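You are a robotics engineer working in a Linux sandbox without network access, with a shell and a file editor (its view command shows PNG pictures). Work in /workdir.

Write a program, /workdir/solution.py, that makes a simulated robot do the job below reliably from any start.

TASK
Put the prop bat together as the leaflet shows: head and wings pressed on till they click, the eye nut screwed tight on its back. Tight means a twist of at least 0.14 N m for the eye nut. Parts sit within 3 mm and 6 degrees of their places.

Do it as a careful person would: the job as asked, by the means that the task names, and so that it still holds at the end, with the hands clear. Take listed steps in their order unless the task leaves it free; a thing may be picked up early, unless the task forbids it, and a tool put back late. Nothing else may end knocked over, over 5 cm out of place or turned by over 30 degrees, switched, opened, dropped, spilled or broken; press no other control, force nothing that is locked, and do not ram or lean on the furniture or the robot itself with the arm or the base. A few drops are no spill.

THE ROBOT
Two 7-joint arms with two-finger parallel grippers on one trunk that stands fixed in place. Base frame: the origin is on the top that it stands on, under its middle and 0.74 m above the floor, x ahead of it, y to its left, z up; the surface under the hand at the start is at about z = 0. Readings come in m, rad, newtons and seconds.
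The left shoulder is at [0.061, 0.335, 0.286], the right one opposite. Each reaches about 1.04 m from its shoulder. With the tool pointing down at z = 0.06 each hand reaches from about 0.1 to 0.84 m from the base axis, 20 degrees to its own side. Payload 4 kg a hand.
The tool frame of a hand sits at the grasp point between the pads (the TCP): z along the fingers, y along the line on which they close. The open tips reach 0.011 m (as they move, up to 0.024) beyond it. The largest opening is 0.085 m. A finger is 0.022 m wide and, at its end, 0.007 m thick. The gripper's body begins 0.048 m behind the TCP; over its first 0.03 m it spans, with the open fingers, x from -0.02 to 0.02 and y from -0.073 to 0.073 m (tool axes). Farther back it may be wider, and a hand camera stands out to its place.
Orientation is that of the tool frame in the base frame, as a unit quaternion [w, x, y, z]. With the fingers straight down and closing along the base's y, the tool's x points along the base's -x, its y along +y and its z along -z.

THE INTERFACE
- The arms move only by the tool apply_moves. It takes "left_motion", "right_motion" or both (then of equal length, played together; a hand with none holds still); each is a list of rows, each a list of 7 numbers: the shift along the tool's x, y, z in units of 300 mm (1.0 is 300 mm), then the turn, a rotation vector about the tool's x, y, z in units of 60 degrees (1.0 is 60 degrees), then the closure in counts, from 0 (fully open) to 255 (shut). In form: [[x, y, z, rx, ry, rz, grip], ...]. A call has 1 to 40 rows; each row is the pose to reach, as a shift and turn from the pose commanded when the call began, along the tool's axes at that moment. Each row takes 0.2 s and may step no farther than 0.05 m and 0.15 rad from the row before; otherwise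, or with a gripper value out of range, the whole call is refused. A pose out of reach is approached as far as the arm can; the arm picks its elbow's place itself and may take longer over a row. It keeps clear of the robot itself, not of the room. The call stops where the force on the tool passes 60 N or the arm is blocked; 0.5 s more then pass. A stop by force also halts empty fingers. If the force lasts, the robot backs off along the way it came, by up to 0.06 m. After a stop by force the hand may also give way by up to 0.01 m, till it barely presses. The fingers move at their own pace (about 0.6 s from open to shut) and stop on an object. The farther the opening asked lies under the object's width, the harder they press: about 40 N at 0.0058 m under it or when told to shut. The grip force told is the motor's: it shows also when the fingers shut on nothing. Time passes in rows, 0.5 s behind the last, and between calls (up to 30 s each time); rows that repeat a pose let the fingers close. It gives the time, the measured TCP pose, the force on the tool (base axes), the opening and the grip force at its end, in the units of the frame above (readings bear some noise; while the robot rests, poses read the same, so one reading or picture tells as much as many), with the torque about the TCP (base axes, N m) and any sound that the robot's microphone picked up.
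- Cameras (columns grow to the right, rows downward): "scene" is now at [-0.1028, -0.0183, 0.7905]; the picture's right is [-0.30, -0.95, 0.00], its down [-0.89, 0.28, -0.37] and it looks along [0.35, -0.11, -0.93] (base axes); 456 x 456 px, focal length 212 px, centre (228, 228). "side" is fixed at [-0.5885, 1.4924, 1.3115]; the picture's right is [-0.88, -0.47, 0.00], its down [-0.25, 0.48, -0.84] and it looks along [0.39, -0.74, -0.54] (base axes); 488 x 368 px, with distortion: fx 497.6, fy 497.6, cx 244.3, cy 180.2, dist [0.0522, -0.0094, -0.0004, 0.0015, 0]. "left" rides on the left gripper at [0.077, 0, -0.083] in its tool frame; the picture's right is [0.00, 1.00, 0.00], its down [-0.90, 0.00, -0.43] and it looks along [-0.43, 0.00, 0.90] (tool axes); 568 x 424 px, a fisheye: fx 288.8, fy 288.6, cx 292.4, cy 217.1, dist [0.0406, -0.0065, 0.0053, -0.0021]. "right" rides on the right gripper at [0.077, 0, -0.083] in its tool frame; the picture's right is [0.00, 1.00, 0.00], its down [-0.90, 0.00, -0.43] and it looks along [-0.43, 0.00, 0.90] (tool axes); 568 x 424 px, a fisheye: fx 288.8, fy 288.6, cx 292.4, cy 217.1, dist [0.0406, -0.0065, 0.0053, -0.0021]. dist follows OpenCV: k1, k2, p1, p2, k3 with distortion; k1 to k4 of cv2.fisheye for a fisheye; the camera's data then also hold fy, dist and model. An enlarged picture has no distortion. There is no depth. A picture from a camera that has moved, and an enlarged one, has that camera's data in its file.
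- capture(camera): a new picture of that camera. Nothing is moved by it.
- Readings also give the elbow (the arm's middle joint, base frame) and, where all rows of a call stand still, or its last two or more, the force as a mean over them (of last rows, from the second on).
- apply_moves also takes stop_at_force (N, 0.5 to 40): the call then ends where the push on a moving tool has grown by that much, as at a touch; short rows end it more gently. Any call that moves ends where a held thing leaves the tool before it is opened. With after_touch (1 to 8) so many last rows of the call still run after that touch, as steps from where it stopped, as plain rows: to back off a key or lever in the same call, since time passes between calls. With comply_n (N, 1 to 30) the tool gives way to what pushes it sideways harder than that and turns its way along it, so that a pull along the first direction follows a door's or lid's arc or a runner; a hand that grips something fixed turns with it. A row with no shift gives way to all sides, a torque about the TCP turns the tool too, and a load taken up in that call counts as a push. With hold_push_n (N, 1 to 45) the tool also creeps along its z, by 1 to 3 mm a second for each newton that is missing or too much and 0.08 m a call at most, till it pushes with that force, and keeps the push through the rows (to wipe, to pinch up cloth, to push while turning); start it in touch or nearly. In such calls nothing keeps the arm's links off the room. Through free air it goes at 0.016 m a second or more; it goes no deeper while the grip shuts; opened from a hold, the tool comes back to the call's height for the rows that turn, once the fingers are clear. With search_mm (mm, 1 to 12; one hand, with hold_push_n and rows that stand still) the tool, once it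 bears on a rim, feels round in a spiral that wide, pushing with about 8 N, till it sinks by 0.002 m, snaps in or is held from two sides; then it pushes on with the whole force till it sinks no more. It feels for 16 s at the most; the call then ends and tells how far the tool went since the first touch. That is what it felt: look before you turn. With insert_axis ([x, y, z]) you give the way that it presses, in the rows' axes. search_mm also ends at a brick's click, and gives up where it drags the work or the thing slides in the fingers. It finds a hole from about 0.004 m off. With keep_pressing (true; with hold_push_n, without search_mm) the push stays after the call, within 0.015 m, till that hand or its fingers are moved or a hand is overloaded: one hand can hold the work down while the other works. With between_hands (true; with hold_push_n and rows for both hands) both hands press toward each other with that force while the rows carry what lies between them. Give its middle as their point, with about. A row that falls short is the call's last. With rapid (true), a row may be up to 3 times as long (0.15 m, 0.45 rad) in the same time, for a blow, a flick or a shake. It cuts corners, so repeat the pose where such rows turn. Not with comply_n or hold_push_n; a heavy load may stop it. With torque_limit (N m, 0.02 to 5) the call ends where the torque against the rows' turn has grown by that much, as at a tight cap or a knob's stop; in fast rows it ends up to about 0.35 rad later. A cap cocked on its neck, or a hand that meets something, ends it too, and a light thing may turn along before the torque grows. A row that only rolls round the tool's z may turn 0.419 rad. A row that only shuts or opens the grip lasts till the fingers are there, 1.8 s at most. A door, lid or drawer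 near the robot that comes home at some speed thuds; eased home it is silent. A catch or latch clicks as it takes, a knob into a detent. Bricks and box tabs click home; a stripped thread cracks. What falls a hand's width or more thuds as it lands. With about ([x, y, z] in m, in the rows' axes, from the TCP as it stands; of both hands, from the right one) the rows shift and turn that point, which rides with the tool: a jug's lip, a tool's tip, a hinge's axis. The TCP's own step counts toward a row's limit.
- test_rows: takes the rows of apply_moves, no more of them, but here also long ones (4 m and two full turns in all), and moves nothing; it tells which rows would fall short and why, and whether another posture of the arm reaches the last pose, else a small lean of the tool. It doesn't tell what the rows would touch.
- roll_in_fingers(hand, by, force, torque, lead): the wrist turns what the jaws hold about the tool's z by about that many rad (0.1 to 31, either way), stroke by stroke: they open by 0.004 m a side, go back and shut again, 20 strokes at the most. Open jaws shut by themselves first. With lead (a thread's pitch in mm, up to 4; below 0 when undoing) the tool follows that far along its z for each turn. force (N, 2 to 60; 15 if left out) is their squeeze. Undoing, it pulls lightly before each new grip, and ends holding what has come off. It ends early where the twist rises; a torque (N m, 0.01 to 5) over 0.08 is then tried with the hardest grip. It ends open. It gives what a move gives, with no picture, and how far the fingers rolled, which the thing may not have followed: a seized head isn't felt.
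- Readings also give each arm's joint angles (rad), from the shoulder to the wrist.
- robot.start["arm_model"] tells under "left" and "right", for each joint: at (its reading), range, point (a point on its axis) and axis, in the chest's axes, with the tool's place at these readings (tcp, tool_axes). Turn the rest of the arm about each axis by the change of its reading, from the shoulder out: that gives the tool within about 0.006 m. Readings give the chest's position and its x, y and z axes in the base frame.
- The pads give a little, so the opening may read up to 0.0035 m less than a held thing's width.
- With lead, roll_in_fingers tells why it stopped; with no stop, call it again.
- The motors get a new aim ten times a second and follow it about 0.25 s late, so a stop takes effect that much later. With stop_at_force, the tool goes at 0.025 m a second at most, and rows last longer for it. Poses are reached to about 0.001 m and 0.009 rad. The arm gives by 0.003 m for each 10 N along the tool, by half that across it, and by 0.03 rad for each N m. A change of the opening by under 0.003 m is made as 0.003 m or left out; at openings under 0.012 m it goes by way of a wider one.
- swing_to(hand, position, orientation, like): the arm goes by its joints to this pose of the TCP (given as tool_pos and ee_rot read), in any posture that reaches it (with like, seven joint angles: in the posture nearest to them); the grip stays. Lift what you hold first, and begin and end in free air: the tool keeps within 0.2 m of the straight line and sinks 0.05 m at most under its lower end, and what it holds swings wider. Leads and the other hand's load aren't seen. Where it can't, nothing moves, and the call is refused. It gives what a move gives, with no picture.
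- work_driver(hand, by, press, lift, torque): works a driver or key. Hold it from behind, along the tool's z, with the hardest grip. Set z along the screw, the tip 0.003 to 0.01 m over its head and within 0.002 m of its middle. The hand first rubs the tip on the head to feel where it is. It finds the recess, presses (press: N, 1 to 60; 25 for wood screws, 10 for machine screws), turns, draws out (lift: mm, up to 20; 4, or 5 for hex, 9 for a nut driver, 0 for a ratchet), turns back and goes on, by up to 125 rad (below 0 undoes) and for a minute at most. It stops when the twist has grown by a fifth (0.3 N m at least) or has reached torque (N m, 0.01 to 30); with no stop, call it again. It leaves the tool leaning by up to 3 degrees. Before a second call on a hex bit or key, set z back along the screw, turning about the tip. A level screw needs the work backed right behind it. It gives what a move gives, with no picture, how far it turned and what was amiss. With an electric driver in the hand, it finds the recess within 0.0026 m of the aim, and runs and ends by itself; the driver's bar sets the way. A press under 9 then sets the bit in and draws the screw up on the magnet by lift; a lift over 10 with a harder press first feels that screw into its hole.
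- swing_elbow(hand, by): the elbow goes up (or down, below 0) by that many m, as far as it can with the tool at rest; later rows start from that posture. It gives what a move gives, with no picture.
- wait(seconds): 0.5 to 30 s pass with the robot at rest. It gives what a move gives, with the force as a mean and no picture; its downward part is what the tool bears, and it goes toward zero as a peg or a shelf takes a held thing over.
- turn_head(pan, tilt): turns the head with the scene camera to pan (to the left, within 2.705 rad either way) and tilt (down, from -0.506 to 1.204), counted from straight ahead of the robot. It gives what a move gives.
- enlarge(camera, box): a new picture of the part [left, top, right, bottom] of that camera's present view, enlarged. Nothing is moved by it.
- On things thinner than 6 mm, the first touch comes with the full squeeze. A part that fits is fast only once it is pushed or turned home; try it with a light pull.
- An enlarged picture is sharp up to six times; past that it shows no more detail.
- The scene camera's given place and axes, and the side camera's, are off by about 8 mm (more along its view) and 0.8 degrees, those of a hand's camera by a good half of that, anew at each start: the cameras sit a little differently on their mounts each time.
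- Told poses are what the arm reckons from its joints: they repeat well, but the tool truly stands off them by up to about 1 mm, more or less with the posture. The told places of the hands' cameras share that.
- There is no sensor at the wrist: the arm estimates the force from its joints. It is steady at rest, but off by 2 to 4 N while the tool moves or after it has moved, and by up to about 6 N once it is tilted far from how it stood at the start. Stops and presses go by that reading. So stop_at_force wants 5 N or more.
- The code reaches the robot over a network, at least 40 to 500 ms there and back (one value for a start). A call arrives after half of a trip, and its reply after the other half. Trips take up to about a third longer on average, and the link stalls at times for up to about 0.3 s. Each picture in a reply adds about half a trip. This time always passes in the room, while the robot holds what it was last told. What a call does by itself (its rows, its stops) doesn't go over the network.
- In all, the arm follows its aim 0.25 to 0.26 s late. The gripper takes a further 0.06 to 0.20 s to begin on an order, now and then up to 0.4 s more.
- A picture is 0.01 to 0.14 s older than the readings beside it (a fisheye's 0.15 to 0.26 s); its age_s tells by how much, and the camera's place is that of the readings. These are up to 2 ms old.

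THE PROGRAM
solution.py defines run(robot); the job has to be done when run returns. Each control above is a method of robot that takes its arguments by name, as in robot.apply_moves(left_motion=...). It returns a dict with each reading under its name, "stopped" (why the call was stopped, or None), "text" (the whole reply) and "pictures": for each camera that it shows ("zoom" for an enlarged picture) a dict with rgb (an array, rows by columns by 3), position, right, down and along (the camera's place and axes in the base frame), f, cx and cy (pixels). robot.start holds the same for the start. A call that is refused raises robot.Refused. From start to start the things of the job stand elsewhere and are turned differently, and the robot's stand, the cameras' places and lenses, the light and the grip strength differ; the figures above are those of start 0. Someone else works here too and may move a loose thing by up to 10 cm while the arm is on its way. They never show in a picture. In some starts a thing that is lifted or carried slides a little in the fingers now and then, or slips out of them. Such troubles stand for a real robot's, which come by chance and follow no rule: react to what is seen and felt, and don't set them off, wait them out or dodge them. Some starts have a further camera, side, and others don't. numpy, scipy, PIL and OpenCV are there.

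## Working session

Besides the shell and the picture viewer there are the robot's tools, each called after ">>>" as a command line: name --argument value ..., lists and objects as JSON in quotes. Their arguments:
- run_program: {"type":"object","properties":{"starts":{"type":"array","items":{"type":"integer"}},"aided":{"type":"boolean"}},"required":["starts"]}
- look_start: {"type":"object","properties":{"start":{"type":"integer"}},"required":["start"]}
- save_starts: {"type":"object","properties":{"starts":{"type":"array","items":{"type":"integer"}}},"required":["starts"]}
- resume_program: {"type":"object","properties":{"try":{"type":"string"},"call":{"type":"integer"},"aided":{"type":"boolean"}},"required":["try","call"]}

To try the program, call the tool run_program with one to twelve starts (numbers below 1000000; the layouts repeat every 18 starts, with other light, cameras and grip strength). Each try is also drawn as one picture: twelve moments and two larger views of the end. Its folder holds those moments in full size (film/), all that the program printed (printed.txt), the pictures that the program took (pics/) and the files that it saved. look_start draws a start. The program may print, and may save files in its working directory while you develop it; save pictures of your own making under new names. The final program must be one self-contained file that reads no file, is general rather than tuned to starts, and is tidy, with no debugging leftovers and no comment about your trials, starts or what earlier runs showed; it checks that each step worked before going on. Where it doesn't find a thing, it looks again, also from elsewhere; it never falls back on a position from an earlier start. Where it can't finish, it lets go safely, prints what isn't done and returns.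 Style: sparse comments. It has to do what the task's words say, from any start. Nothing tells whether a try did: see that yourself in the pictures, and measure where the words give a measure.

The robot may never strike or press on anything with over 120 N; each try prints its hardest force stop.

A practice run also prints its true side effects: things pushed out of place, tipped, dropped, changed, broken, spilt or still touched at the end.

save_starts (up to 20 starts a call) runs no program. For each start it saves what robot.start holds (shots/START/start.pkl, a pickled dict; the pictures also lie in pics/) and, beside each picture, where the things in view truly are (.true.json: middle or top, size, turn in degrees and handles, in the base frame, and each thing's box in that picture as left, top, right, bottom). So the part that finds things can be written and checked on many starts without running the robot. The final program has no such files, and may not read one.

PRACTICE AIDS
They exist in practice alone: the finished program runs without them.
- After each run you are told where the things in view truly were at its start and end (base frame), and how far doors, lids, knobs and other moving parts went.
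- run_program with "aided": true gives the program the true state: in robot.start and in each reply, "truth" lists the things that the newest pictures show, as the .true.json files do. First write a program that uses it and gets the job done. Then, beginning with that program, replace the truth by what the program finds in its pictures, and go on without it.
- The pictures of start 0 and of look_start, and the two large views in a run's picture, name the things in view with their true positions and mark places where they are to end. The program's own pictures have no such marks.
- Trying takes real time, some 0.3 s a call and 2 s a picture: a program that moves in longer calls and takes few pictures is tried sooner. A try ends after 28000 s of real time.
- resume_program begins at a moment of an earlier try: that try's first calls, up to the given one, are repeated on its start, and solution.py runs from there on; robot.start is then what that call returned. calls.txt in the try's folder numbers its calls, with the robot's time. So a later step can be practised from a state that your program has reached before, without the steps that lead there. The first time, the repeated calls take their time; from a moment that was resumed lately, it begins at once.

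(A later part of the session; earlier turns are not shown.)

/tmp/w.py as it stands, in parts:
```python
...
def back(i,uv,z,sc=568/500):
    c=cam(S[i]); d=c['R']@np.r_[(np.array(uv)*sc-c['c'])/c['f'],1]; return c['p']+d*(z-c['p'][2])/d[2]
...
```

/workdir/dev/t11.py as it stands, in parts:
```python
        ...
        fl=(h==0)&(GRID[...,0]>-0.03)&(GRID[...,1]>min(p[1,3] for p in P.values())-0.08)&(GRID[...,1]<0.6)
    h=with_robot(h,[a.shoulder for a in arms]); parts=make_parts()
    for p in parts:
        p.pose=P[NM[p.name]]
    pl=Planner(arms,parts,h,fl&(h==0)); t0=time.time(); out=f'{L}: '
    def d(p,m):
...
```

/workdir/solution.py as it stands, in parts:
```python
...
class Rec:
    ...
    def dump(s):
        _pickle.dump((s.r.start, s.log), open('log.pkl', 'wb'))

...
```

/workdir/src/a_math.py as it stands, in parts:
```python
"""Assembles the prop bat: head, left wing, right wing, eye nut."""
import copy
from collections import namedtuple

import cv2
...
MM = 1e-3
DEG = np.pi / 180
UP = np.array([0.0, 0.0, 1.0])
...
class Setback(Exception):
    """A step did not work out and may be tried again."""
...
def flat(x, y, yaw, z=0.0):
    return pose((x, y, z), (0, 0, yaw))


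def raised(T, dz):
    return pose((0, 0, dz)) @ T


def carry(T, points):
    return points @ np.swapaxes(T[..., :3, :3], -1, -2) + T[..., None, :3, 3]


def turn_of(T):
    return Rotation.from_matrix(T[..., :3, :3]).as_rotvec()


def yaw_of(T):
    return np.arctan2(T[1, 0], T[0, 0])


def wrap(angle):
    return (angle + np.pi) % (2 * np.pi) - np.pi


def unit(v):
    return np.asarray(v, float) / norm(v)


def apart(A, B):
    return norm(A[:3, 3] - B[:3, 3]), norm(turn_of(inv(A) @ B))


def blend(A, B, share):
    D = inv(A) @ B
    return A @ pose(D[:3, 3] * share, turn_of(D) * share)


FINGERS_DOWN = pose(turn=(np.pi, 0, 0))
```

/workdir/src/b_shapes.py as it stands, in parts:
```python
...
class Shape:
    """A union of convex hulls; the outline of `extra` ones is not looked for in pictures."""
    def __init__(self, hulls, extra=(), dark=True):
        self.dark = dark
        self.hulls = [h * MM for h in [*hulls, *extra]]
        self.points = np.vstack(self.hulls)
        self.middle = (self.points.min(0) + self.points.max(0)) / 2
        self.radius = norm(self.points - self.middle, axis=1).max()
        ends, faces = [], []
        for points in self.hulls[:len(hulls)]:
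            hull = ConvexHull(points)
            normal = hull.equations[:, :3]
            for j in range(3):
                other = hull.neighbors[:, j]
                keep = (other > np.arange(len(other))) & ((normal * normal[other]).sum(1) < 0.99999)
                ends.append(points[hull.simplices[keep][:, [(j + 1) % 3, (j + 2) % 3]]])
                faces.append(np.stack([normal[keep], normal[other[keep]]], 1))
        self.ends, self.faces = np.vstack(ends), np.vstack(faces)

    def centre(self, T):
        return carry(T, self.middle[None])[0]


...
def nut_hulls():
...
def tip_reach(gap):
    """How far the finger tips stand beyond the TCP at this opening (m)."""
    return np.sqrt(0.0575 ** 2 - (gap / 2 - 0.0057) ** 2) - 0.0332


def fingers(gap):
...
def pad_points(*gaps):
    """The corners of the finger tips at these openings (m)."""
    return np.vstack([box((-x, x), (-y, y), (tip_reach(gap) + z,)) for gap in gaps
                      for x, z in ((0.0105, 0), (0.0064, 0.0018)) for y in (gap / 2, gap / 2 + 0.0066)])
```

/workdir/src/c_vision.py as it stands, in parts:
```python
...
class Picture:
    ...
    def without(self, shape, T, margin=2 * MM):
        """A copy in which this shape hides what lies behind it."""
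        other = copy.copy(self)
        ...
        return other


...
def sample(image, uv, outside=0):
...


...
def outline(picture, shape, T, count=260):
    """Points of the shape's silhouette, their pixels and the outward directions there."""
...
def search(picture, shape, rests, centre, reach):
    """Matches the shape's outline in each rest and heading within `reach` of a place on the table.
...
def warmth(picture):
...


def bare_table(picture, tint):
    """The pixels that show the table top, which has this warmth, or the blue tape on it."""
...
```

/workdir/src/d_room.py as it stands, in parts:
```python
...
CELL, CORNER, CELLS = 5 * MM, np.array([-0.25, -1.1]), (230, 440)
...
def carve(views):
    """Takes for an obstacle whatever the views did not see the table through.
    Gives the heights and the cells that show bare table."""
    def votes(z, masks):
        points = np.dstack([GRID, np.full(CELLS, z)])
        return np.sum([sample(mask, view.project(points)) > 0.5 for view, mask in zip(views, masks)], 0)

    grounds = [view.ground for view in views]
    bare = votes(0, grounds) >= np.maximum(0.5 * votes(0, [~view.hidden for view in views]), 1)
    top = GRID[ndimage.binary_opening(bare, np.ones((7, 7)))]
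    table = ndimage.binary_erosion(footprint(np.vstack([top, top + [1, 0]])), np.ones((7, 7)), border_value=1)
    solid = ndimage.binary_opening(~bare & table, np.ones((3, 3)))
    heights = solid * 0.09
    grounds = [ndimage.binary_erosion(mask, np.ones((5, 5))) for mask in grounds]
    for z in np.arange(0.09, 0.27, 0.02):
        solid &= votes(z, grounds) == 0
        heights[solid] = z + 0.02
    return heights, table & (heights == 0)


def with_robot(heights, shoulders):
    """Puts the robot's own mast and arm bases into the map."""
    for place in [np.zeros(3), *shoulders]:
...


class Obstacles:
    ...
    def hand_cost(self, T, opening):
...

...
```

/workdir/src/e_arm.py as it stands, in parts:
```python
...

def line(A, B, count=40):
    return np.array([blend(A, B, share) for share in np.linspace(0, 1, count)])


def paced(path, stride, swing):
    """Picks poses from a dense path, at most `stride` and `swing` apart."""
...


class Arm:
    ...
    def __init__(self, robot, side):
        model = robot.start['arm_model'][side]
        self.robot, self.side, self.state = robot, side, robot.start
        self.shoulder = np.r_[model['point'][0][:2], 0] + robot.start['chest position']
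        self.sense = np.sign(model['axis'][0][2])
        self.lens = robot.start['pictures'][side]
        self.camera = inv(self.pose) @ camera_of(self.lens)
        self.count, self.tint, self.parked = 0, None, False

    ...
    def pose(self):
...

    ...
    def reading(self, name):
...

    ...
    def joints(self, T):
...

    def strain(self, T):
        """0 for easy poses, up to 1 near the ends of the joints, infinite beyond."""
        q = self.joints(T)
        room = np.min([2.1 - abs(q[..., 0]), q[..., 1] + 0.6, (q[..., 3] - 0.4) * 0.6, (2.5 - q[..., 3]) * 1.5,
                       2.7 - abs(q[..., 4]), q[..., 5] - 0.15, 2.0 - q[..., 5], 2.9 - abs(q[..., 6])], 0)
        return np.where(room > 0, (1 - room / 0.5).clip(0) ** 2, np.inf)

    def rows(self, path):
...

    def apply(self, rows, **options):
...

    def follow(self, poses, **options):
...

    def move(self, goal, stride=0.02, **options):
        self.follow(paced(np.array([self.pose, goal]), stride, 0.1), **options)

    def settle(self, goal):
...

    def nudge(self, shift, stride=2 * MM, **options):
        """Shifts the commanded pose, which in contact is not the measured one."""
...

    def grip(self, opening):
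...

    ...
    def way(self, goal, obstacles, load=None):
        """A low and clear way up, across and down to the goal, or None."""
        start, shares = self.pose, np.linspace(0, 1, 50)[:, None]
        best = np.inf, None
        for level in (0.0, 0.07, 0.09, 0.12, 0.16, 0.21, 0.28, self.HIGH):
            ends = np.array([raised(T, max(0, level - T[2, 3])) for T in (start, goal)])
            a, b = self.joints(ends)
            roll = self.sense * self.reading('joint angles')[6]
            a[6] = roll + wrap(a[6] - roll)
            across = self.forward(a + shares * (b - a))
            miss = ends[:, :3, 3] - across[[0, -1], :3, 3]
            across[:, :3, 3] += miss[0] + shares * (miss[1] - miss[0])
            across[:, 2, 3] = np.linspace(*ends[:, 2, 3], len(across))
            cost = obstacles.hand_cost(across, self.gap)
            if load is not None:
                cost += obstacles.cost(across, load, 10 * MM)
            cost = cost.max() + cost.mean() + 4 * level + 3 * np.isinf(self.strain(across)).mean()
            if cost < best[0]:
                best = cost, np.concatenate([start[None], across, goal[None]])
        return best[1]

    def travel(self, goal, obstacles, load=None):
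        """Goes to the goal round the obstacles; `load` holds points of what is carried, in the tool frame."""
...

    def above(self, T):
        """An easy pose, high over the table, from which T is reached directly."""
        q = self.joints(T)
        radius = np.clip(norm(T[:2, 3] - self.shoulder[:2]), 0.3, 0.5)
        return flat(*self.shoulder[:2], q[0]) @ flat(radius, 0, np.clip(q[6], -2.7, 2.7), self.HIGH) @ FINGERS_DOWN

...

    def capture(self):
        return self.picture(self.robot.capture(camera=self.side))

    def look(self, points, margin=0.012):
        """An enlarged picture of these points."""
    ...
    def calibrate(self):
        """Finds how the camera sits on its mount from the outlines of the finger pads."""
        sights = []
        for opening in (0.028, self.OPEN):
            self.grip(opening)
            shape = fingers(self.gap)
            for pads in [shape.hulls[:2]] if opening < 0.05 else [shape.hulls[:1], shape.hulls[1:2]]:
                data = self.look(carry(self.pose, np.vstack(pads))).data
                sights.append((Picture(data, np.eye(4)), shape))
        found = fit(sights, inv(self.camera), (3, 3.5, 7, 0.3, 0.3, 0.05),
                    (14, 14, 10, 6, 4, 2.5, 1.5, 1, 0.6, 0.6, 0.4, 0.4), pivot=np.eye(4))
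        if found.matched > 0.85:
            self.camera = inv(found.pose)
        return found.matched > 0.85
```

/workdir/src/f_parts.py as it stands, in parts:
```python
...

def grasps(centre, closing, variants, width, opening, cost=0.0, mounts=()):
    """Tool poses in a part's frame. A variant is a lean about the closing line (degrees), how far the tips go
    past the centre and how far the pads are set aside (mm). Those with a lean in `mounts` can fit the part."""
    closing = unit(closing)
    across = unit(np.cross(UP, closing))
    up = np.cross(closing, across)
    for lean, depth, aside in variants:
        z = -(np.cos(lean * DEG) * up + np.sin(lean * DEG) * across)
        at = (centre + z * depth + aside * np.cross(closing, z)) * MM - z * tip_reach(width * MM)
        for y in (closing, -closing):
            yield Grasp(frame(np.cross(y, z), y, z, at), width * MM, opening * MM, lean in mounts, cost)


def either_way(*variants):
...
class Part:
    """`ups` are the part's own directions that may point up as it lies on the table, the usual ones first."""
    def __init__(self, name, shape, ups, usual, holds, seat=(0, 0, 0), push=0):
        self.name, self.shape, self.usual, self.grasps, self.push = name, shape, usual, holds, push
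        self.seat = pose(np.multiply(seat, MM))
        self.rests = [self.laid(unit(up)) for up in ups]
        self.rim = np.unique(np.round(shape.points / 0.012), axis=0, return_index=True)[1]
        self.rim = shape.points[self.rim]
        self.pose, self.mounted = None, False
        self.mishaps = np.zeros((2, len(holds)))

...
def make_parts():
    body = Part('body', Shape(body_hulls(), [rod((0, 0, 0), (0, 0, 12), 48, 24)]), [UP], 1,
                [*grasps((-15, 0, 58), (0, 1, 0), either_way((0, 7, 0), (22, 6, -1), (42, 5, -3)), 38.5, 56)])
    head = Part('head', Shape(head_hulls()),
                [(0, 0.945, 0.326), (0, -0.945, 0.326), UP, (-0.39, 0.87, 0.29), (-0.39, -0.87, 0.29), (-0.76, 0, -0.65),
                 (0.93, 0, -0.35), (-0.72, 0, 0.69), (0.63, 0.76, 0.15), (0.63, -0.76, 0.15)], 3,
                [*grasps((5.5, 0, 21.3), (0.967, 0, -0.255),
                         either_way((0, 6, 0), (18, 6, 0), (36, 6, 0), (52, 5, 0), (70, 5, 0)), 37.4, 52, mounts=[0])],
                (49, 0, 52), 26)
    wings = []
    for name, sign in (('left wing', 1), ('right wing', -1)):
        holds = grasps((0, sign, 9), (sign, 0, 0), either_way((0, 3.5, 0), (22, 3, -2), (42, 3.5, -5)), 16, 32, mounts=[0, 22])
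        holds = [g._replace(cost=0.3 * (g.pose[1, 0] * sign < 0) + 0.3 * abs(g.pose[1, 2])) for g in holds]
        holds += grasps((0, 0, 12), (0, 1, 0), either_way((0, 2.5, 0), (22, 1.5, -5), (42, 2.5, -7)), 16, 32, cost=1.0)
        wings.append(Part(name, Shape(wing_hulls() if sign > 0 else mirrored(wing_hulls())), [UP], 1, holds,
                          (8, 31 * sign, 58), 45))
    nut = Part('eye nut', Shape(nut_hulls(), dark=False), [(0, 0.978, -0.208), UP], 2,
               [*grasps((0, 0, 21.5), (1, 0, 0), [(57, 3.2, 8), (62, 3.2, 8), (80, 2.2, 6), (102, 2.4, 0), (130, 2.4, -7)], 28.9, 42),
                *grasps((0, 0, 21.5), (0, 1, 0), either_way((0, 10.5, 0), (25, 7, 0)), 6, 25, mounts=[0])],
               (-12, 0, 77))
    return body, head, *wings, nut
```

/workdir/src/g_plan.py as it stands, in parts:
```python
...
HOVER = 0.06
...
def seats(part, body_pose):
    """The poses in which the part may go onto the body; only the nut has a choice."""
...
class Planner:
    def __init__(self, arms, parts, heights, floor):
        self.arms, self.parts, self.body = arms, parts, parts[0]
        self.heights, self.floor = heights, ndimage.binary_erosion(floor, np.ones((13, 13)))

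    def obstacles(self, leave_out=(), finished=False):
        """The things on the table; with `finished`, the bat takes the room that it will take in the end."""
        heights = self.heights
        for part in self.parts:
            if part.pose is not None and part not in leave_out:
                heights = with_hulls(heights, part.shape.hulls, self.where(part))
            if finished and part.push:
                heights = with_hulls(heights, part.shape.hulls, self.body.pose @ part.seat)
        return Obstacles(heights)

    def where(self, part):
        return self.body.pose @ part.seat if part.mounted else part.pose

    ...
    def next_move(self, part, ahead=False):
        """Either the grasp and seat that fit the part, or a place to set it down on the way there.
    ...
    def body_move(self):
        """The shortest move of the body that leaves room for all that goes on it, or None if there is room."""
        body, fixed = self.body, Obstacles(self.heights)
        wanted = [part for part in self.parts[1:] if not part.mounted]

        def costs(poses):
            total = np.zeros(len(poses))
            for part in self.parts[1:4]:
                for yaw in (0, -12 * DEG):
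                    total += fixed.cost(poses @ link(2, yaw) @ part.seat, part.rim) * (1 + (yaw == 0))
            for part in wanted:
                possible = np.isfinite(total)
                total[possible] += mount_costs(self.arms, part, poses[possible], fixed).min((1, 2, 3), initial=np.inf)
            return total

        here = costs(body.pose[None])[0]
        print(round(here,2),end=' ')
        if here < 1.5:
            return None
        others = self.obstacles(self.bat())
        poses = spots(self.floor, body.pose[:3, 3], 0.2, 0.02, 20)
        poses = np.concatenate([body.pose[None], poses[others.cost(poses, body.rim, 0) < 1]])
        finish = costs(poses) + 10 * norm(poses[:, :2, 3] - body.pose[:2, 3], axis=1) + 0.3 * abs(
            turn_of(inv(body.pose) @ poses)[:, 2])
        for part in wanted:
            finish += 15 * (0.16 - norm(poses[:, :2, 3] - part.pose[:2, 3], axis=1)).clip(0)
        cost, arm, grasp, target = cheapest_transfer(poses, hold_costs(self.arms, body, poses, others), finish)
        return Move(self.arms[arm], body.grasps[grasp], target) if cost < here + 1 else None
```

```bash
cd /workdir && python - <<'EOF'
s=open('/workdir/src/d_room.py').read()
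s=s.replace("""    heights = solid * 0.09
""","""    heights = solid * 0.09
    leaflets = ndimage.binary_opening(solid, np.ones((31, 1)))
    depth = np.cumsum(leaflets, 0)
    slope = np.where(leaflets, 0.02 + 2.75 * CELL * (depth - np.maximum.accumulate(depth * ~leaflets, 0)), np.inf)
""").replace("    return heights, table & (heights == 0)","    return np.minimum(heights, slope), table & (heights == 0)").replace('''did not see the table through.
    Gives''','''did not see the table through; the leaflets lean back.
    Gives''')
open('/workdir/src/d_room.py','w').write(s)
s=open('/workdir/src/f_parts.py').read()
s=s.replace('''def grasps(centre, closing, variants, width, opening, cost=0.0, mounts=()):''','''def grasps(centre, closing, variants, width, opening, cost=0.0, mounts=(), up=UP):''').replace("unit(np.cross(UP, closing))","unit(np.cross(up, closing))")
s=s.replace('''    nut = Part('eye nut', Shape(nut_hulls(), dark=False), [(0, 0.978, -0.208), UP], 2,
''','''    lying = (0, 0.978, -0.208)
    nut = Part('eye nut', Shape(nut_hulls(), dark=False), [lying, UP], 2,
''').replace('''6, 25, mounts=[0])],''','''6, 25, mounts=[0]),
                *grasps((0, 0.3, 18), (0, 0.208, 0.978), either_way((0, 3.6, 0), (28, 3, -6)), 36, 50, 0.6, up=lying)],''')
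open('/workdir/src/f_parts.py','w').write(s)
EOF
python dev/t9.py; export OMP_NUM_THREADS=1 OPENBLAS_NUM_THREADS=1; (python dev/t11.py "range(0,18,2)" >/tmp/o1 & python dev/t11.py "range(1,18,2)" >/tmp/o2; wait); cat /tmp/o1 /tmp/o2 | grep -v float | sed 's/ 0.0 0.0)/)/g'
```

```text
0.6703765392303467
inf 0.0 0: BODY R0(0°) 1cm 69° head:R4(36° 0.0 2.0)>5cm left :L0(0°)>7cm eye n:L1(45°)>2cm head:L0(15°)! left :L0(0°)! right:L2(22°)! eye n:L11(0°)!  4s
inf 0.01 2: BODY L7(22°) 9cm 59° head:L7(20°)>5cm left :R4(42° 0.1 0.0)>13cm right:L0(0°)>4cm eye n:R5(22°)>2cm eye n:R3(40°)>22cm head:L0(15° 0.1 0.0)! left :L0(0° 0.1 0.0)! right:L0(0°)! eye n:L11(0°)!  5s
inf 0.02 4: BODY L1(0°) 0cm 88° head:R4(36°)>2cm right:L12(22° 0.0 2.0)>19cm eye n:L6(0° 0.3 0.0)>4cm eye n:R3(40°)>36cm head:L0(15°)! left :R2(22° 0.6 0.0)! right:R0(0°)! eye n:R10(0°)!  5s
1.27 6: head:R7(20°)>7cm right:L3(22° 0.0 0.2)>29cm eye n:R1(45°)>5cm head:R0(15°)! left :R2(22°)! right:R0(0° 0.1 0.0)! eye n:R10(0°)!  2s
inf 0.75 8: BODY L0(0° 0.0 0.2) 3cm 16° head:R5(36°)>4cm eye n:L7(0°)>15cm eye n:R1(45°)>11cm head:R0(15°)! left :L0(0°)! right:R2(22°)! eye n:L10(0°)!  3s
0.02 10: head:R5(36° 0.0 0.2)>4cm left :L0(0° 0.1 0.0)>5cm eye n:L1(45° 0.4 0.2)>2cm head:R0(15°)! left :L0(0°)! right:L0(0°)! eye n:R11(0°)!  3s
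inf 0.01 12: BODY L1(0°) 5cm 89° head:L5(36°)>7cm eye n:R4(22° 0.0 0.2)>2cm eye n:R1(45°)>18cm head:L0(15°)! left :L0(0° 0.2 0.0)! right:R0(0° 0.0 0.2)! eye n:R10(0°)!  4s
inf 0.08 14: BODY R0(0°) 1cm 66° head:R4(36° 0.1 0.2)>6cm eye n:L8(28°)>8cm eye n:L1(45°)>28cm head:L0(15° 0.1 0.0)! left :L0(0°)! right:R0(0°)! eye n:R10(0°)!  5s
inf 0.02 16: BODY L7(22°) 3cm 39° head:R4(36°)>2cm eye n:L6(0°)>4cm eye n:R1(45°)>31cm head:L0(15°)! left :L0(0° 0.1 0.0)! right:R3(22° 0.9 0.2)! eye n:L10(0°)!  9s
0.06 1: head:R5(36°)>3cm eye n:L7(0°)>3cm eye n:L1(45°)>4cm head:R0(15°)! left :L0(0°)! right:L0(0°)! eye n:L10(0°)!  3s
0.59 3: head:R5(36° 0.2 0.2)>18cm eye n:L6(0°)>2cm eye n:R1(45°)>13cm head:L1(15° 0.1 0.0)! left :L0(0°)! right:L0(0° 0.2 0.0)! eye n:L10(0°)!  2s
2.32 0.34 5: BODY L2(22°) 0cm 1° head:R5(36°)>4cm eye n:L1(45°)>4cm head:R1(15°)! left :L0(0°)! right:R1(0° 0.0 0.2)! eye n:R11(0°)!  7s
inf 0.0 7: BODY L1(0°) 3cm 63° head:R5(36° 0.0 0.2)>12cm eye n:R3(40° 0.2 0.0)>1cm head:R0(15° 0.0 0.2)! left :L0(0°)! right:R0(0° 0.0 0.2)! eye n:R11(0°)!  6s
inf 0.03 9: BODY R1(0°) 1cm 94° head:L4(36°)>2cm eye n:L7(0° 0.1 0.0)>2cm eye n:L1(45°)>6cm head:L0(15°)! left :L0(0°)! right:R0(0° 0.1 0.0)! eye n:L11(0°)!  8s
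0.04 11: head:L5(36° 0.0 0.2)>13cm eye n:R3(40° 0.0 0.2)>21cm head:R1(15°)! left :R1(0° 0.1 0.0)! right:L0(0°)! eye n:R11(0°)!  4s
0.24 13: head:L5(36°)>10cm left :L1(0°)>1cm eye n:L17(0° 0.0 0.2)>3cm eye n:R1(45°)>34cm head:L0(15°)! left :L0(0°)! right:R0(0°)! eye n:L10(0°)!  3s
0.11 15: head:L5(36°)>2cm left :L0(0° 0.2 0.0)>13cm eye n:L7(0° 0.2 0.2)>13cm eye n:R3(40°)>25cm head:L0(15°)! left :L0(0°)! right:R2(22°)! eye n:L10(0°)!  4s
0.11 17: head:L5(36°)>7cm left :L0(0° 0.1 0.2)>14cm right:R2(22°)>12cm eye n:R5(22° 0.1 0.2)>11cm eye n:R1(45°)>27cm head:L0(15°)! left :L0(0°)! right:R2(22°)! eye n:R10(0°)!  4s
```

```bash
cd /workdir && python - <<'EOF'
s=open('/workdir/src/g_plan.py').read()
s=s.replace("        print(round(here,2),end=' ')\n","")
open('/workdir/src/g_plan.py','w').write(s)
s=open('/workdir/src/e_arm.py').read()
a=s.index("    def above"); b=s.index("    def capture")
s=s[:a]+'''    def above(self, T, roll=None):
        """An easy pose, high over the table, from which T is reached directly."""
        q = self.joints(T)
        radius = np.clip(norm(T[:2, 3] - self.shoulder[:2]), 0.3, 0.5)
        roll = np.clip(q[6] if roll is None else roll, -2.7, 2.7)
        return flat(*self.shoulder[:2], q[0]) @ flat(radius, 0, roll, self.HIGH) @ FINGERS_DOWN

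    def rise(self, obstacles):
        if self.pose[2, 3] < self.HIGH - 0.03:
            try:
                self.travel(self.above(self.pose, self.roll()), obstacles)
            except Setback:
                self.apply(self.rows(paced([self.pose, raised(self.pose, self.HIGH - self.pose[2, 3])], 0.04, 0.1)))
        if self.pose[2, 3] < self.HIGH - 0.05:
            raise Setback(f'the {self.side} arm could not rise')

    def swing(self, goal, obstacles):
        """Rises, then goes by the joints to a high pose and into the usual posture."""
        self.rise(obstacles)
        self.parked = False
        x, y, z, w = Rotation.from_matrix(goal[:3, :3]).as_quat().tolist()
        like = self.joints(goal) * [self.sense, 1, 1, 1, self.sense, 1, self.sense]
        try:
            self.state = self.robot.swing_to(hand=self.side, position=goal[:3, 3].tolist(), orientation=[w, x, y, z],
                                             like=like.tolist())
        except self.robot.Refused:
            self.travel(goal, obstacles)
        if apart(self.pose, goal)[0] > 0.03:
            raise Setback(f'the {self.side} arm could not swing over')

    def park(self, obstacles):
        if not self.parked:
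            outward = flat(*self.shoulder[:2], 1.1 * np.sign(self.shoulder[1]))
            self.swing(outward @ pose((0.45, 0, 0.4)) @ FINGERS_DOWN, obstacles)
            self.parked = True

'''+s[b:]
s=s.replace("""            roll = self.sense * self.reading('joint angles')[6]
            a[6] = roll + wrap(a[6] - roll)
""","""            a[6] = roll + wrap(a[6] - roll)
""").replace("start, shares = self.pose, np.linspace(0, 1, 50)[:, None]","start, roll, shares = self.pose, self.roll(), np.linspace(0, 1, 50)[:, None]")
s=s.replace('''    def strain(self, T):''','''    def roll(self):
        """The last joint's angle that the present pose would have, counted on from the one it has."""
        actual = self.sense * self.reading('joint angles')[6]
        return actual + wrap(self.joints(self.pose)[6] - actual)

    def strain(self, T):''')
s=s.replace('''def line(A, B, count=40):
    return np.array([blend(A, B, share) for share in np.linspace(0, 1, count)])


''','')
s=s.replace("self.count, self.tint, self.parked = 0, None, False","self.count, self.tint, self.parked, self.calibrated = 0, None, False, False")
s=s.replace("""            self.camera = inv(found.pose)
        return found.matched > 0.85
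""","""            self.camera, self.calibrated = inv(found.pose), True
""")
s=s.replace("paced(np.array([self.pose, goal]), stride, 0.1)","paced([self.pose, goal], stride, 0.1)")
open('/workdir/src/e_arm.py','w').write(s)
s=open('/workdir/src/f_parts.py').read()
s=s.replace("""        self.rim = np.unique(np.round(shape.points / 0.012), axis=0, return_index=True)[1]
        self.rim = shape.points[self.rim]
""","""        self.rim = shape.points[np.unique(np.round(shape.points / 0.012), axis=0, return_index=True)[1]]
        self.wobble = 0.3 if usual == 1 else 6
""")
open('/workdir/src/f_parts.py','w').write(s)
s=open('/workdir/src/b_shapes.py').read()
s=s.replace("        self.dark = dark\n","        self.dark, self.shown = dark, len(hulls)\n").replace("self.hulls[:len(hulls)]","self.hulls[:self.shown]")
open('/workdir/src/b_shapes.py','w').write(s)
EOF
cat > src/h_job.py <<'EOF'


# ---------------------------------------------------------------- the job

WIDE = (8, 8, 6, 4, 4, 2.5, 1.5, 1, 0.6, 0.6)
PEG = 9 * MM
THREAD, PITCH = 5.4 * MM, 1 * MM
STATIONS = [(1, -0.2), (1, 0.05), (1, -0.45), (1, -0.7), (0, -0.2), (0, 0.05), (0, 0.3), (0, 0.55)]


class Job:
    def __init__(self, robot):
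        self.arms = [Arm(robot, side) for side in ('left', 'right')]
        self.parts = make_parts()
        self.body, self.nut = self.parts[0], self.parts[-1]
        self.planner = Planner(self.arms, self.parts)
        self.tight = False

    def bring(self, arm, goal):
        """Brings the empty hand to a pose, with the other arm out of the way."""
        obstacles = self.planner.obstacles()
        self.arms[arm is self.arms[0]].park(obstacles)
        arm.swing(goal if goal[2, 3] > arm.HIGH - MM else arm.above(goal), obstacles)
        if arm.count:
            arm.grip(arm.OPEN)
        if goal[2, 3] < arm.HIGH - MM:
            arm.travel(goal, obstacles)

    # Finding

    def apart_from(self, picture, *parts):
        for other in self.parts:
            if other.pose is not None and other not in parts:
                picture = picture.without(other.shape, self.planner.where(other))
        return picture

    def examine(self, arm, part, guess, rests=()):
        """Looks closely at where a loose part should lie. Gives its pose, or None if it is not there."""
        shape, group = (self.bat_shape(), self.planner.bat()) if part is self.body else (part.shape, [part])
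        picture = self.apart_from(arm.look(carry(guess, shape.points), 0.02), *group)
        doubt = (10, 10, 0.5, part.wobble, part.wobble, 15)
        best = fit([(picture, shape)], guess, doubt, WIDE)
        if best.matched < 0.85 and len(rests):
            for _, T in sorted(search(picture, shape, rests, shape.centre(guess), 0.025), key=lambda f: -f[0])[:3]:
                if T is not None:
                    best = max(best, fit([(picture, shape)], T, doubt), key=lambda f: f.matched * (f.seen > 0.4))
        return best.pose if best.matched > 0.7 and best.seen > 0.4 else None

    def bat_shape(self):
        hulls = [h / MM for h in self.body.shape.hulls]
        added = [carry(p.seat, h) / MM for p in self.parts if p.mounted and p.push for h in p.shape.hulls]
        return Shape(hulls[:self.body.shape.shown] + added, hulls[self.body.shape.shown:])

    def scan(self, station, x=0.36, every_rest=False):
        """Takes a picture from above the table and looks in it for the parts whose place is not known."""
        arm, y = self.arms[station[0]], station[1]
        side = np.sign(arm.shoulder[1])
        self.bring(arm, flat(x, y, side * np.pi / 2, arm.HIGH) @ FINGERS_DOWN)
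        if not arm.calibrated:
            arm.calibrate()
        view = arm.capture()
        if arm.tint is None:
            arm.tint = np.median(warmth(view)[20:220, 200:400])
        view.ground = bare_table(view, arm.tint)
        tiles = [np.array([a, y - side * b, 0]) for a in (0.13, 0.36) for b in (-0.06, 0.15)]
        for part in self.parts:
            if part.pose is None:
                shape = self.bat_shape() if part is self.body else part.shape
                rests = part.rests if every_rest else part.rests[:part.usual]
                picture = self.apart_from(view, *self.planner.bat()) if part is self.body else self.apart_from(view)
                found = [max(search(picture, shape, rests, tile, 0.12), key=lambda f: f[0]) for tile in tiles]
                for score, T in sorted(found, key=lambda f: -f[0])[:2]:
                    if score > 0.6 and part.pose is None:
                        part.pose = self.examine(arm, part, T, rests)
        return view

    def find_missing(self, near=-0.2):
        for x in (0.36, 0.27):
            for station in sorted(STATIONS, key=lambda s: abs(s[1] + 0.1 * s[0] - 0.05 - near)):
                if all(part.pose is not None for part in self.parts):
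                    return
                try:
                    self.scan(station, x, True)
                except Setback:
                    continue

    def survey(self):
        for arm in self.arms:
            arm.rise(self.planner.obstacles())
        views = [self.scan(station) for station in STATIONS]
        self.find_missing()
        for view in views:
            for part in self.parts:
                if part.pose is not None:
                    view.ground |= view.without(part.shape, part.pose, 10 * MM).hidden & ~view.hidden
        self.planner.map(*carve(views))

    # Handling

    def take(self, part, move):
        """Picks the part up. Gives its pose in the hand, or None if it lay otherwise than planned for."""
        arm, grasp = move.arm, move.grasp
        planned = part.pose
        self.bring(arm, raised(planned @ grasp.pose, HOVER))
        part.pose = self.examine(arm, part, planned, part.rests)
        if part.pose is None:
            self.find_missing(planned[1, 3])
            return None
        shift, turn = apart(planned @ grasp.pose, part.pose @ grasp.pose)
        if shift > 12 * MM or turn > 15 * DEG:
            return None
        goal = part.pose @ grasp.pose
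        goal = raised(goal, max(0, MM - carry(goal, pad_points(grasp.width, grasp.opening))[:, 2].min()))
        arm.grip(grasp.opening)
        arm.move(backed_off(goal, 0.04))
        arm.move(backed_off(goal, 0.005), 0.01, stop_at_force=15)
        arm.settle(backed_off(goal, 0.005))
        arm.move(goal)
        arm.grip(0)
        if abs(arm.gap - grasp.width) > 3.5 * MM:
            self.let_go(arm, grasp)
            raise Setback(f'the {part.name} was not gripped well')
        held = inv(arm.pose) @ part.pose
        return pose((0, -(held @ grasp.pose)[1, 3], 0)) @ held

    def let_go(self, arm, grasp):
        arm.grip(grasp.opening)
        arm.move(backed_off(arm.pose, 0.05))

    def in_hand(self, arm, part, held):
        """Where the part sits in the fingers now."""
        tool = arm.pose
        group = self.planner.bat() if part is self.body else [part]
        picture = self.apart_from(arm.look(carry(tool @ held, part.rim)), *group)
        pivot = tool @ pose((0, 0, tip_reach(arm.gap) - 5 * MM))
        best = fit([(picture, part.shape)], tool @ held, (1.5, 0.3, 1.5, 1.5, 5, 1.5), pivot=pivot)
        for turn in (0, 15, -15, 30, -30):
            if best.matched < 0.75:
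                guess = pivot @ pose(turn=(0, turn * DEG, 0)) @ inv(pivot) @ tool @ held
                other = fit([(picture, part.shape)], guess, (5, 0.3, 5, 2, 10, 2), WIDE, pivot)
                best = other if other.matched > best.matched + 0.1 else best
        return inv(tool) @ best.pose if best.matched > 0.6 else held

    def carry_to(self, arm, part, held, goal):
        if arm.pose[2, 3] < goal[2, 3] + 0.2 and carry(arm.pose @ held, part.rim)[:, 2].min() < 0.015:
            arm.move(raised(arm.pose, 0.01 if part is self.body else 0.025))
        arm.travel(goal, self.planner.obstacles([part]), carry(held, part.rim))

    def set_down(self, arm, part, grasp, held, target):
        self.carry_to(arm, part, held, raised(target @ inv(held), 0.012 if part is self.body else 0.03))
        held = self.in_hand(arm, part, held)
        goal = target @ inv(held)
        goal = raised(goal, max(0, MM - carry(goal, pad_points(grasp.width))[:, 2].min()))
        arm.move(raised(goal, 0.006))
        arm.settle(raised(goal, 0.006))
        arm.move(raised(goal, -0.5 * MM), 0.003)
        self.let_go(arm, grasp)
        part.pose = target

    def viewpoint(self, arm, part, held, goal):
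        """A pose near the body from which both it and the part in the hand show well."""
        obstacles, bat, best = self.planner.obstacles([part]), self.bat_shape(), (-np.inf, raised(goal, 0.06))
        blank = dict(arm.lens)
        for x in (-0.06, 0, 0.06):
            for y in (-0.06, 0, 0.06):
                T = raised(goal @ pose((x, y, 0)), 0.06)
                picture = Picture(blank, T @ arm.camera).without(fingers(arm.gap), T)
                shares = [np.mean(sample(picture.without(*other).hidden, outline(picture, *one)[1][None], 1) < 0.5)
                          for one, other in itertools.permutations([(bat, self.body.pose), (part.shape, T @ held)])]
                score = min(shares[0], 0.7) + 2 * shares[1] - norm((x, y)) - arm.strain(T) - obstacles.hand_cost(T, arm.gap)
                best = max(best, (score, T), key=lambda b: b[0])
        return best[1]

    def line_up(self, arm, part, held, seat):
        """Holds the part just over its peg or stud. Gives the tool pose at which it will be home."""
        def home():
            return seats(part, self.body.pose)[seat] @ inv(held)

        self.carry_to(arm, part, held, self.viewpoint(arm, part, held, home()))
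        held = self.in_hand(arm, part, held)
        bat = self.bat_shape()
        picture = arm.look(carry(self.body.pose, bat.points)).without(part.shape, arm.pose @ held)
        found = fit([(self.apart_from(picture, part, *self.planner.bat()), bat)], self.body.pose,
                    (10, 10, 0.7, 0.2, 0.2, 10), WIDE)
        if found.matched < 0.7:
            self.body.doubted = True
            raise Setback('the body is not where it was')
        self.body.pose = found.pose
        arm.move(raised(home(), 0.05))
        arm.move(raised(home(), PEG + 4 * MM))
        arm.settle(raised(home(), PEG + 4 * MM))
        return home(), held

    def press_on(self, arm, part, grasp, held):
        for _ in range(3):
            home, held = self.line_up(arm, part, held, 0)
            idle, asked = arm.reading('force')[2], arm.pose[2, 3]
            clicked = False
            while not clicked and arm.reading('force')[2] - idle < part.push and asked > home[2, 3] - 0.018:
                step = max(asked - home[2, 3] - 4 * MM, 1.5 * MM)
                clicked = 'snap' in arm.nudge(-step * UP)['text']
                asked -= step
            arm.nudge(UP * max(arm.pose[2, 3] - asked, 0.1 * MM))
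            if clicked:
                part.mounted = True
                return self.let_go(arm, grasp)
            arm.move(raised(arm.pose, 0.03), 0.005)
        raise Setback(f'the {part.name} did not click')

    def bat_yaw(self, arm):
        bat = self.bat_shape()
        picture = self.apart_from(arm.capture(), *self.planner.bat(), self.nut)
        stud = self.body.pose @ self.nut.seat
        found = max((fit([(picture, bat)], stud @ flat(0, 0, -turn * DEG) @ inv(self.nut.seat), (3, 3, 0.5, 0.2, 0.2, 10),
                         WIDE, stud) for turn in (0, 6, 12)), key=lambda f: f.matched)
        if found.matched > 0.5:
            self.body.pose = found.pose
        return yaw_of(self.body.pose)

    def screw_on(self, arm, grasp, held, seat):
        nut = self.nut
        home, held = self.line_up(arm, nut, held, seat)
        axis = home @ held

        def tool(angle, height):
            return raised(axis @ flat(0, 0, -angle) @ inv(held), height)

        def turn(start, end, high, low):
            arm.follow([tool(*step) for step in np.linspace((start, high), (end, low), 10)[1:]])

        def regrip(height):
            arm.grip(0.04)
            turn(np.pi, 0, height, height)
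            arm.settle(tool(0, height))
            arm.grip(0)
            if abs(arm.gap - grasp.width) > 2.5 * MM:
                raise Setback('the eye nut does not sit on the stud')

        height = THREAD
        arm.move(tool(0, height - 1.5 * MM), 0.002)
        nut.mounted = True
        for _ in range(9):
            turn(0, np.pi, arm.pose[2, 3] - home[2, 3], arm.pose[2, 3] - home[2, 3] - PITCH / 2)
            height -= PITCH / 2
            regrip(height)
        first = self.bat_yaw(arm)
        for _ in range(6):
            arm.nudge(-2.5 * MM * UP)
            for _ in range(12):
                arm.apply([[0, 0, 0, 0, 0, k * 5 / 60, arm.count] for k in (1, 2, 3, 3, 3)])
                if wrap(first - self.bat_yaw(arm)) > 4 * DEG:
                    self.tight = True
                    arm.nudge(2.5 * MM * UP)
                    return self.let_go(arm, grasp)
            arm.nudge(2 * MM * UP)
            height = max(height - PITCH / 2, 0)
            regrip(height)
        raise Setback('the eye nut did not come tight')

    def step(self, part, move, final):
        held = self.take(part, move)
        if held is None:
            return
        arm, grasp, source = move.arm, move.grasp, part.pose
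        try:
            if not final:
                self.set_down(arm, part, grasp, held, move.target)
            elif part.push:
                self.press_on(arm, part, grasp, held)
            else:
                self.screw_on(arm, grasp, held, move.target)
        except Setback:
            if not part.mounted and abs(arm.gap - grasp.width) < 4 * MM:
                self.set_down(arm, part, grasp, held, source)
            else:
                self.let_go(arm, grasp)
            raise

    def work_on(self, part, ahead=False):
        """Fits the part, or with `ahead` only lays it ready."""
        for _ in range(10):
            if part.mounted or part.pose is None or self.body.pose is None:
                return
            move = None
            try:
                if self.body.doubted:
                    self.body.doubted, near, self.body.pose = False, self.body.pose[1, 3], None
                    self.find_missing(near)
                    continue
                subject, final = self.body, False
                move = None if any(p.mounted for p in self.parts) else self.planner.body_move()
                if move is None:
                    subject, (move, final) = part, self.planner.next_move(part, ahead)
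                if ahead and final:
                    return
                self.step(subject, move, final)
            except Setback as setback:
                print(setback)
                if move is None:
                    return
                subject.mishaps[self.arms.index(move.arm), [g is move.grasp for g in subject.grasps]] += 0.5

    def assemble(self):
        self.survey()
        for part in self.parts[1:]:
            self.work_on(part, ahead=True)
        for part in self.parts[1:]:
            self.work_on(part)
            if not part.mounted:
                break

    def clear_hands(self):
        for arm in self.arms:
            arm.park(self.planner.obstacles())


def backed_off(T, distance):
    """The pose from which the fingers come to T: up, within the plane of the pads."""
    return pose(distance * unit(UP - T[2, 1] * T[:3, 1])) @ T


def run(robot):
    job = Job(robot)
    try:
        job.assemble()
        job.clear_hands()
    except (Setback, robot.Refused) as trouble:
        print('Stopped:', trouble)
    undone = [part.name for part in job.parts[1:] if not part.mounted or part is job.nut and not job.tight]
    print('Not done: ' + ', '.join(undone) if undone else 'The bat is assembled.')
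EOF
python - <<'EOF'
s=open('/workdir/src/g_plan.py').read()
s=s.replace('''    def __init__(self, arms, parts, heights, floor):
        self.arms, self.parts, self.body = arms, parts, parts[0]
        self.heights, self.floor = heights, ndimage.binary_erosion(floor, np.ones((13, 13)))
''','''    def __init__(self, arms, parts):
        self.arms, self.parts, self.body = arms, parts, parts[0]
        self.map(np.zeros(CELLS), np.zeros(CELLS, bool))

    def map(self, heights, bare):
        self.heights = with_robot(heights, [arm.shoulder for arm in self.arms])
        self.floor = ndimage.binary_erosion(bare & (self.heights == 0), np.ones((13, 13)))
''').replace("if part.pose is not None and part not in leave_out:","if self.where(part) is not None and part not in leave_out:").replace("return self.body.pose @ part.seat if part.mounted else part.pose","if part.mounted:\n            return None if self.body.pose is None else self.body.pose @ part.seat\n        return part.pose")
open('/workdir/src/g_plan.py','w').write(s)
s=open('/workdir/src/h_job.py').read()
s=s.replace("if other.pose is not None and other not in parts:","if self.planner.where(other) is not None and other not in parts:")
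open('/workdir/src/h_job.py','w').write(s)
s=open('/workdir/src/f_parts.py').read()
s=s.replace("self.pose, self.mounted = None, False","self.pose, self.mounted, self.doubted = None, False, False")
open('/workdir/src/f_parts.py','w').write(s)
s=open('/workdir/src/a_math.py').read()
s=s.replace("import copy\n","import copy\nimport itertools\n")
open('/workdir/src/a_math.py','w').write(s)
s=open('/workdir/dev/t11.py').read()
s=s.replace("h=with_robot(h,[a.shoulder for a in arms]); ","").replace("pl=Planner(arms,parts,h,fl&(h==0));","pl=Planner(arms,parts); pl.map(h,fl); h=pl.heights;")
open('/workdir/dev/t11.py','w').write(s)
EOF
cat > dev/trace.py <<'EOF'

# ---- development only: tracing
import pickle as _pk, time as _time, traceback as _tb, zlib as _zl
np.set_printoptions(precision=1, suppress=True, linewidth=220)
_F = open('trace.txt', 'w'); _S = dict(n=0, depth=0, truth={}, pic=0, fits=[], job=None)
_NM = {'body':'bat body','head':'bat head','left wing':'left bat wing','right wing':'right bat wing','eye nut':'eye nut'}
_MID = {'head':[5.3,0,24.7],'eye nut':[0,0,18.7],'body':[-1.6,0,42],'left wing':[-4.3,63.5,7.7],'right wing':[-4.3,-63.5,7.7]}
def _log(*a): print(f"{_S['n']:4d}", ' ' * _S['depth'], *a, file=_F, flush=True)
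class _Rec:
    def __init__(s, r): s.__dict__['r'] = r
    def __getattr__(s, n):
        v = getattr(s.r, n)
        if n in ('start', 'Refused'): return v
        def f(**kw):
            _S['n'] += 1
            try: o = v(**kw)
            except s.r.Refused as e: _log('REFUSED', n, str(e)[:200]); raise
            if n in ('capture', 'enlarge'):
                _S['pic'] += 1; _S['truth'] = {t['name']: t for t in o.get('truth') or []}
            elif n == 'test_rows':
                if 'every row' not in o['text']: _log('TEST', o['text'][:260].replace('\n', ' '))
            else:
                x = [l for l in o['text'].split('\n') if 'heard' in l or 'out of reach' in l]
                if o['stopped'] or x: _log('EVENT', n, str(o['stopped'])[:150], x)
            return o
        return f
def _err(name, T):
    t = _S['truth'].get(_NM[name])
    if not t or T is None: return ''
    c = carry(T, np.array([_MID[name]]) * MM)[0]
    return f"err {(c - t['centre']) / MM} yaw {wrap(yaw_of(T) - t['yaw'] * DEG) / DEG:.1f} tilt {np.arccos(np.clip(T[2,2],-1,1)) / DEG:.1f}/{t['tilt']}"
def _p(T): return 'None' if T is None else f'{T[:3,3] / MM} y{yaw_of(T) / DEG:.0f} t{np.arccos(np.clip(T[2,2],-1,1)) / DEG:.0f}'
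def _wrap(cls, name, before=None, after=None):
    old = getattr(cls, name)
    def new(*a, **k):
        if before: _log(name, before(*a, **k))
        _S['depth'] += 1
        try: r = old(*a, **k)
        except Setback as e:
            _S['depth'] -= 1
            if not hasattr(e, 'told'): e.told = 1; _log('SETBACK in', name, e)
            raise
        _S['depth'] -= 1
        if after: _log(name, '->', after(r, *a, **k))
        return r
    setattr(cls, name, new)
_fit = fit
def fit(sights, T, doubt, *a, **k):
    r = _fit(sights, T, doubt, *a, **k); _S['last'] = r
    _S.setdefault('q', []).append(f'{r.matched:.2f}/{r.seen:.2f}')
    p, sh = sights[0]
    _S['fits'].append(dict(n=_S['n'], pic=_S['pic'], camera=p.camera, hidden=_zl.compress(np.packbits(p.hidden).tobytes()), guess=T, doubt=doubt, args=a, kw=k, result=tuple(r),
                           lens={x: y for x, y in p.data.items() if x != 'rgb'}, uv=outline(p, sh, r.pose)[1].astype(np.float16), points=len(sh.points), truth=_S['truth']))
    _S.setdefault('rgb', {}).setdefault(_S['pic'], cv2.imencode('.png', p.data['rgb'])[1]) if len(sights) == 1 else None
    return r
def _q():
    q = _S.pop('q', []); return f"pic {_S['pic']} q " + ' '.join(q)
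def _st(arm): return f"z {arm.pose[2,3] / MM:.1f} F {arm.reading('force')} gap {arm.gap / MM:.1f} g {float(arm.reading('gripper_force')):.0f}"
_wrap(Job, 'scan', lambda s, st, *a: st)
_wrap(Arm, 'calibrate', None, lambda r, s: f'{s.calibrated} {_q()}')
_wrap(Job, 'examine', None, lambda r, s, arm, part, guess, *a: f'{part.name} {_p(r)} {_q()} {_err(part.name, r)}' + ('' if r is not None else ' guess ' + _err(part.name, guess)))
_wrap(Job, 'step', lambda s, part, m, final: f"{part.name} {m.arm.side} g{[g is m.grasp for g in part.grasps].index(True)} " + (f'seat {m.target}' if final else '> ' + _p(m.target)))
_wrap(Job, 'take', None, lambda r, s, part, m: 'None' if r is None else f"{_st(m.arm)} off {(r @ m.grasp.pose)[:3,3] / MM} {turn_of(r @ m.grasp.pose) / DEG} q3 {m.arm.reading('joint angles')[2]:.1f}")
def _ih(r, s, arm, part, held):
    c = pose((0, 0, tip_reach(arm.gap) - 5 * MM)); D = inv(c) @ r @ inv(held) @ c
    return f'{_q()} moved {D[:3,3] / MM} {turn_of(D) / DEG} {_err(part.name, arm.pose @ r)} gap {arm.gap / MM:.1f}'
_wrap(Job, 'in_hand', None, _ih)
_wrap(Job, 'line_up', None, lambda r, s, arm, part, held, seat: f"{_q()} body {_err('body', s.body.pose)} off {(arm.pose[:3,3] - r[0][:3,3]) / MM} home z {r[0][2,3] / MM:.1f} {_st(arm)}")
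_wrap(Arm, 'nudge', None, lambda r, s, shift, *a, **k: f'{np.asarray(shift) / MM} {_st(s)}')
_wrap(Job, 'bat_yaw', None, lambda r, s, arm: f"{r / DEG:.1f} {_q()} {_st(arm)} Tz {arm.reading('torque')[2]:.2f} " + ' '.join(f"{n[:3]} {t['yaw']} {t['centre'][2]}" for n, t in _S['truth'].items() if n in ('eye nut', 'bat body')))
_wrap(Job, 'find_missing', lambda s, *a: [p.name for p in s.parts if p.pose is None])
for _n in ('travel', 'follow', 'swing', 'rise'): _wrap(Arm, _n)
for _n in ('next_move',): _wrap(Planner, _n)
_wrap(Job, 'press_on'); _wrap(Job, 'screw_on')
_init = Job.__init__
def _i(s, r): _init(s, r); _S['job'] = s
Job.__init__ = _i
_run = run
def run(robot):
    t0 = _time.process_time()
    try: _run(_Rec(robot))
    except Exception: _log(_tb.format_exc()); print(_tb.format_exc()[-400:])
    j = _S['job']; _log('END', [(p.name, p.mounted) for p in j.parts[1:]], j.tight, f"cpu {_time.process_time() - t0:.0f} pics {_S['pic']}")
    _pk.dump(dict(fits=_S['fits'], rgb=_S.get('rgb'), heights=j.planner.heights.astype(np.float16), floor=j.planner.floor), open('fits.pkl', 'wb'))
EOF
cat > dev/build.sh <<'EOF'
#!/bin/bash
cd /workdir
if [ "$1" = final ]; then cat src/*.py > solution.py; else cat src/*.py dev/trace.py > solution.py; fi
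python -m py_compile solution.py && wc -l solution.py
EOF
chmod +x dev/build.sh; dev/build.sh; python -m pyflakes solution.py 2>/dev/null | head; df -h /workdir | tail -1
```

```text
1312 solution.py
/dev/vda        252G  2.7G   79G   4% /
```

>>> run_program --starts '[1]' --aided true

```text
start 1: the program ran to its end; ended at 628 s after 320 calls; force stops 0; side effects: none; picture: runs/019_start1/film.png
truly, at the start (base frame, m): bat body middle [0.272, 0.119, 0.042], turned 90.0 degrees; bat head middle [0.348, -0.105, 0.016], turned 25.0 degrees; left bat wing middle [0.191, -0.168, 0.008], turned 129.0 degrees; right bat wing middle [0.361, -0.257, 0.008], turned 91.0 degrees; eye nut middle [0.425, -0.127, 0.006], turned -87.0 degrees; bat leaflet middle [0.605, 0.06, 0.133], turned -89.0 degrees; small headstone middle [0.33, 0.315, 0.044], turned -90.0 degrees
truly, at the end (base frame, m): bat body middle [0.272, 0.119, 0.042], turned 90.0 degrees; bat head middle [0.272, 0.176, 0.077], turned 90.0 degrees; left bat wing middle [0.177, 0.125, 0.066], turned 90.0 degrees; right bat wing middle [0.321, -0.288, 0.008], turned 95.0 degrees; eye nut middle [0.425, -0.127, 0.006], turned -87.0 degrees; tall picket middle [0.278, 0.753, 0.089], turned -90.0 degrees; tall picket middle [0.278, 0.697, 0.089], turned -90.0 degrees; short picket middle [0.222, 0.697, 0.074], turned -90.0 degrees
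no way to take the eye nut and fit it
the right wing was not gripped well
Not done: right wing, eye nut
```

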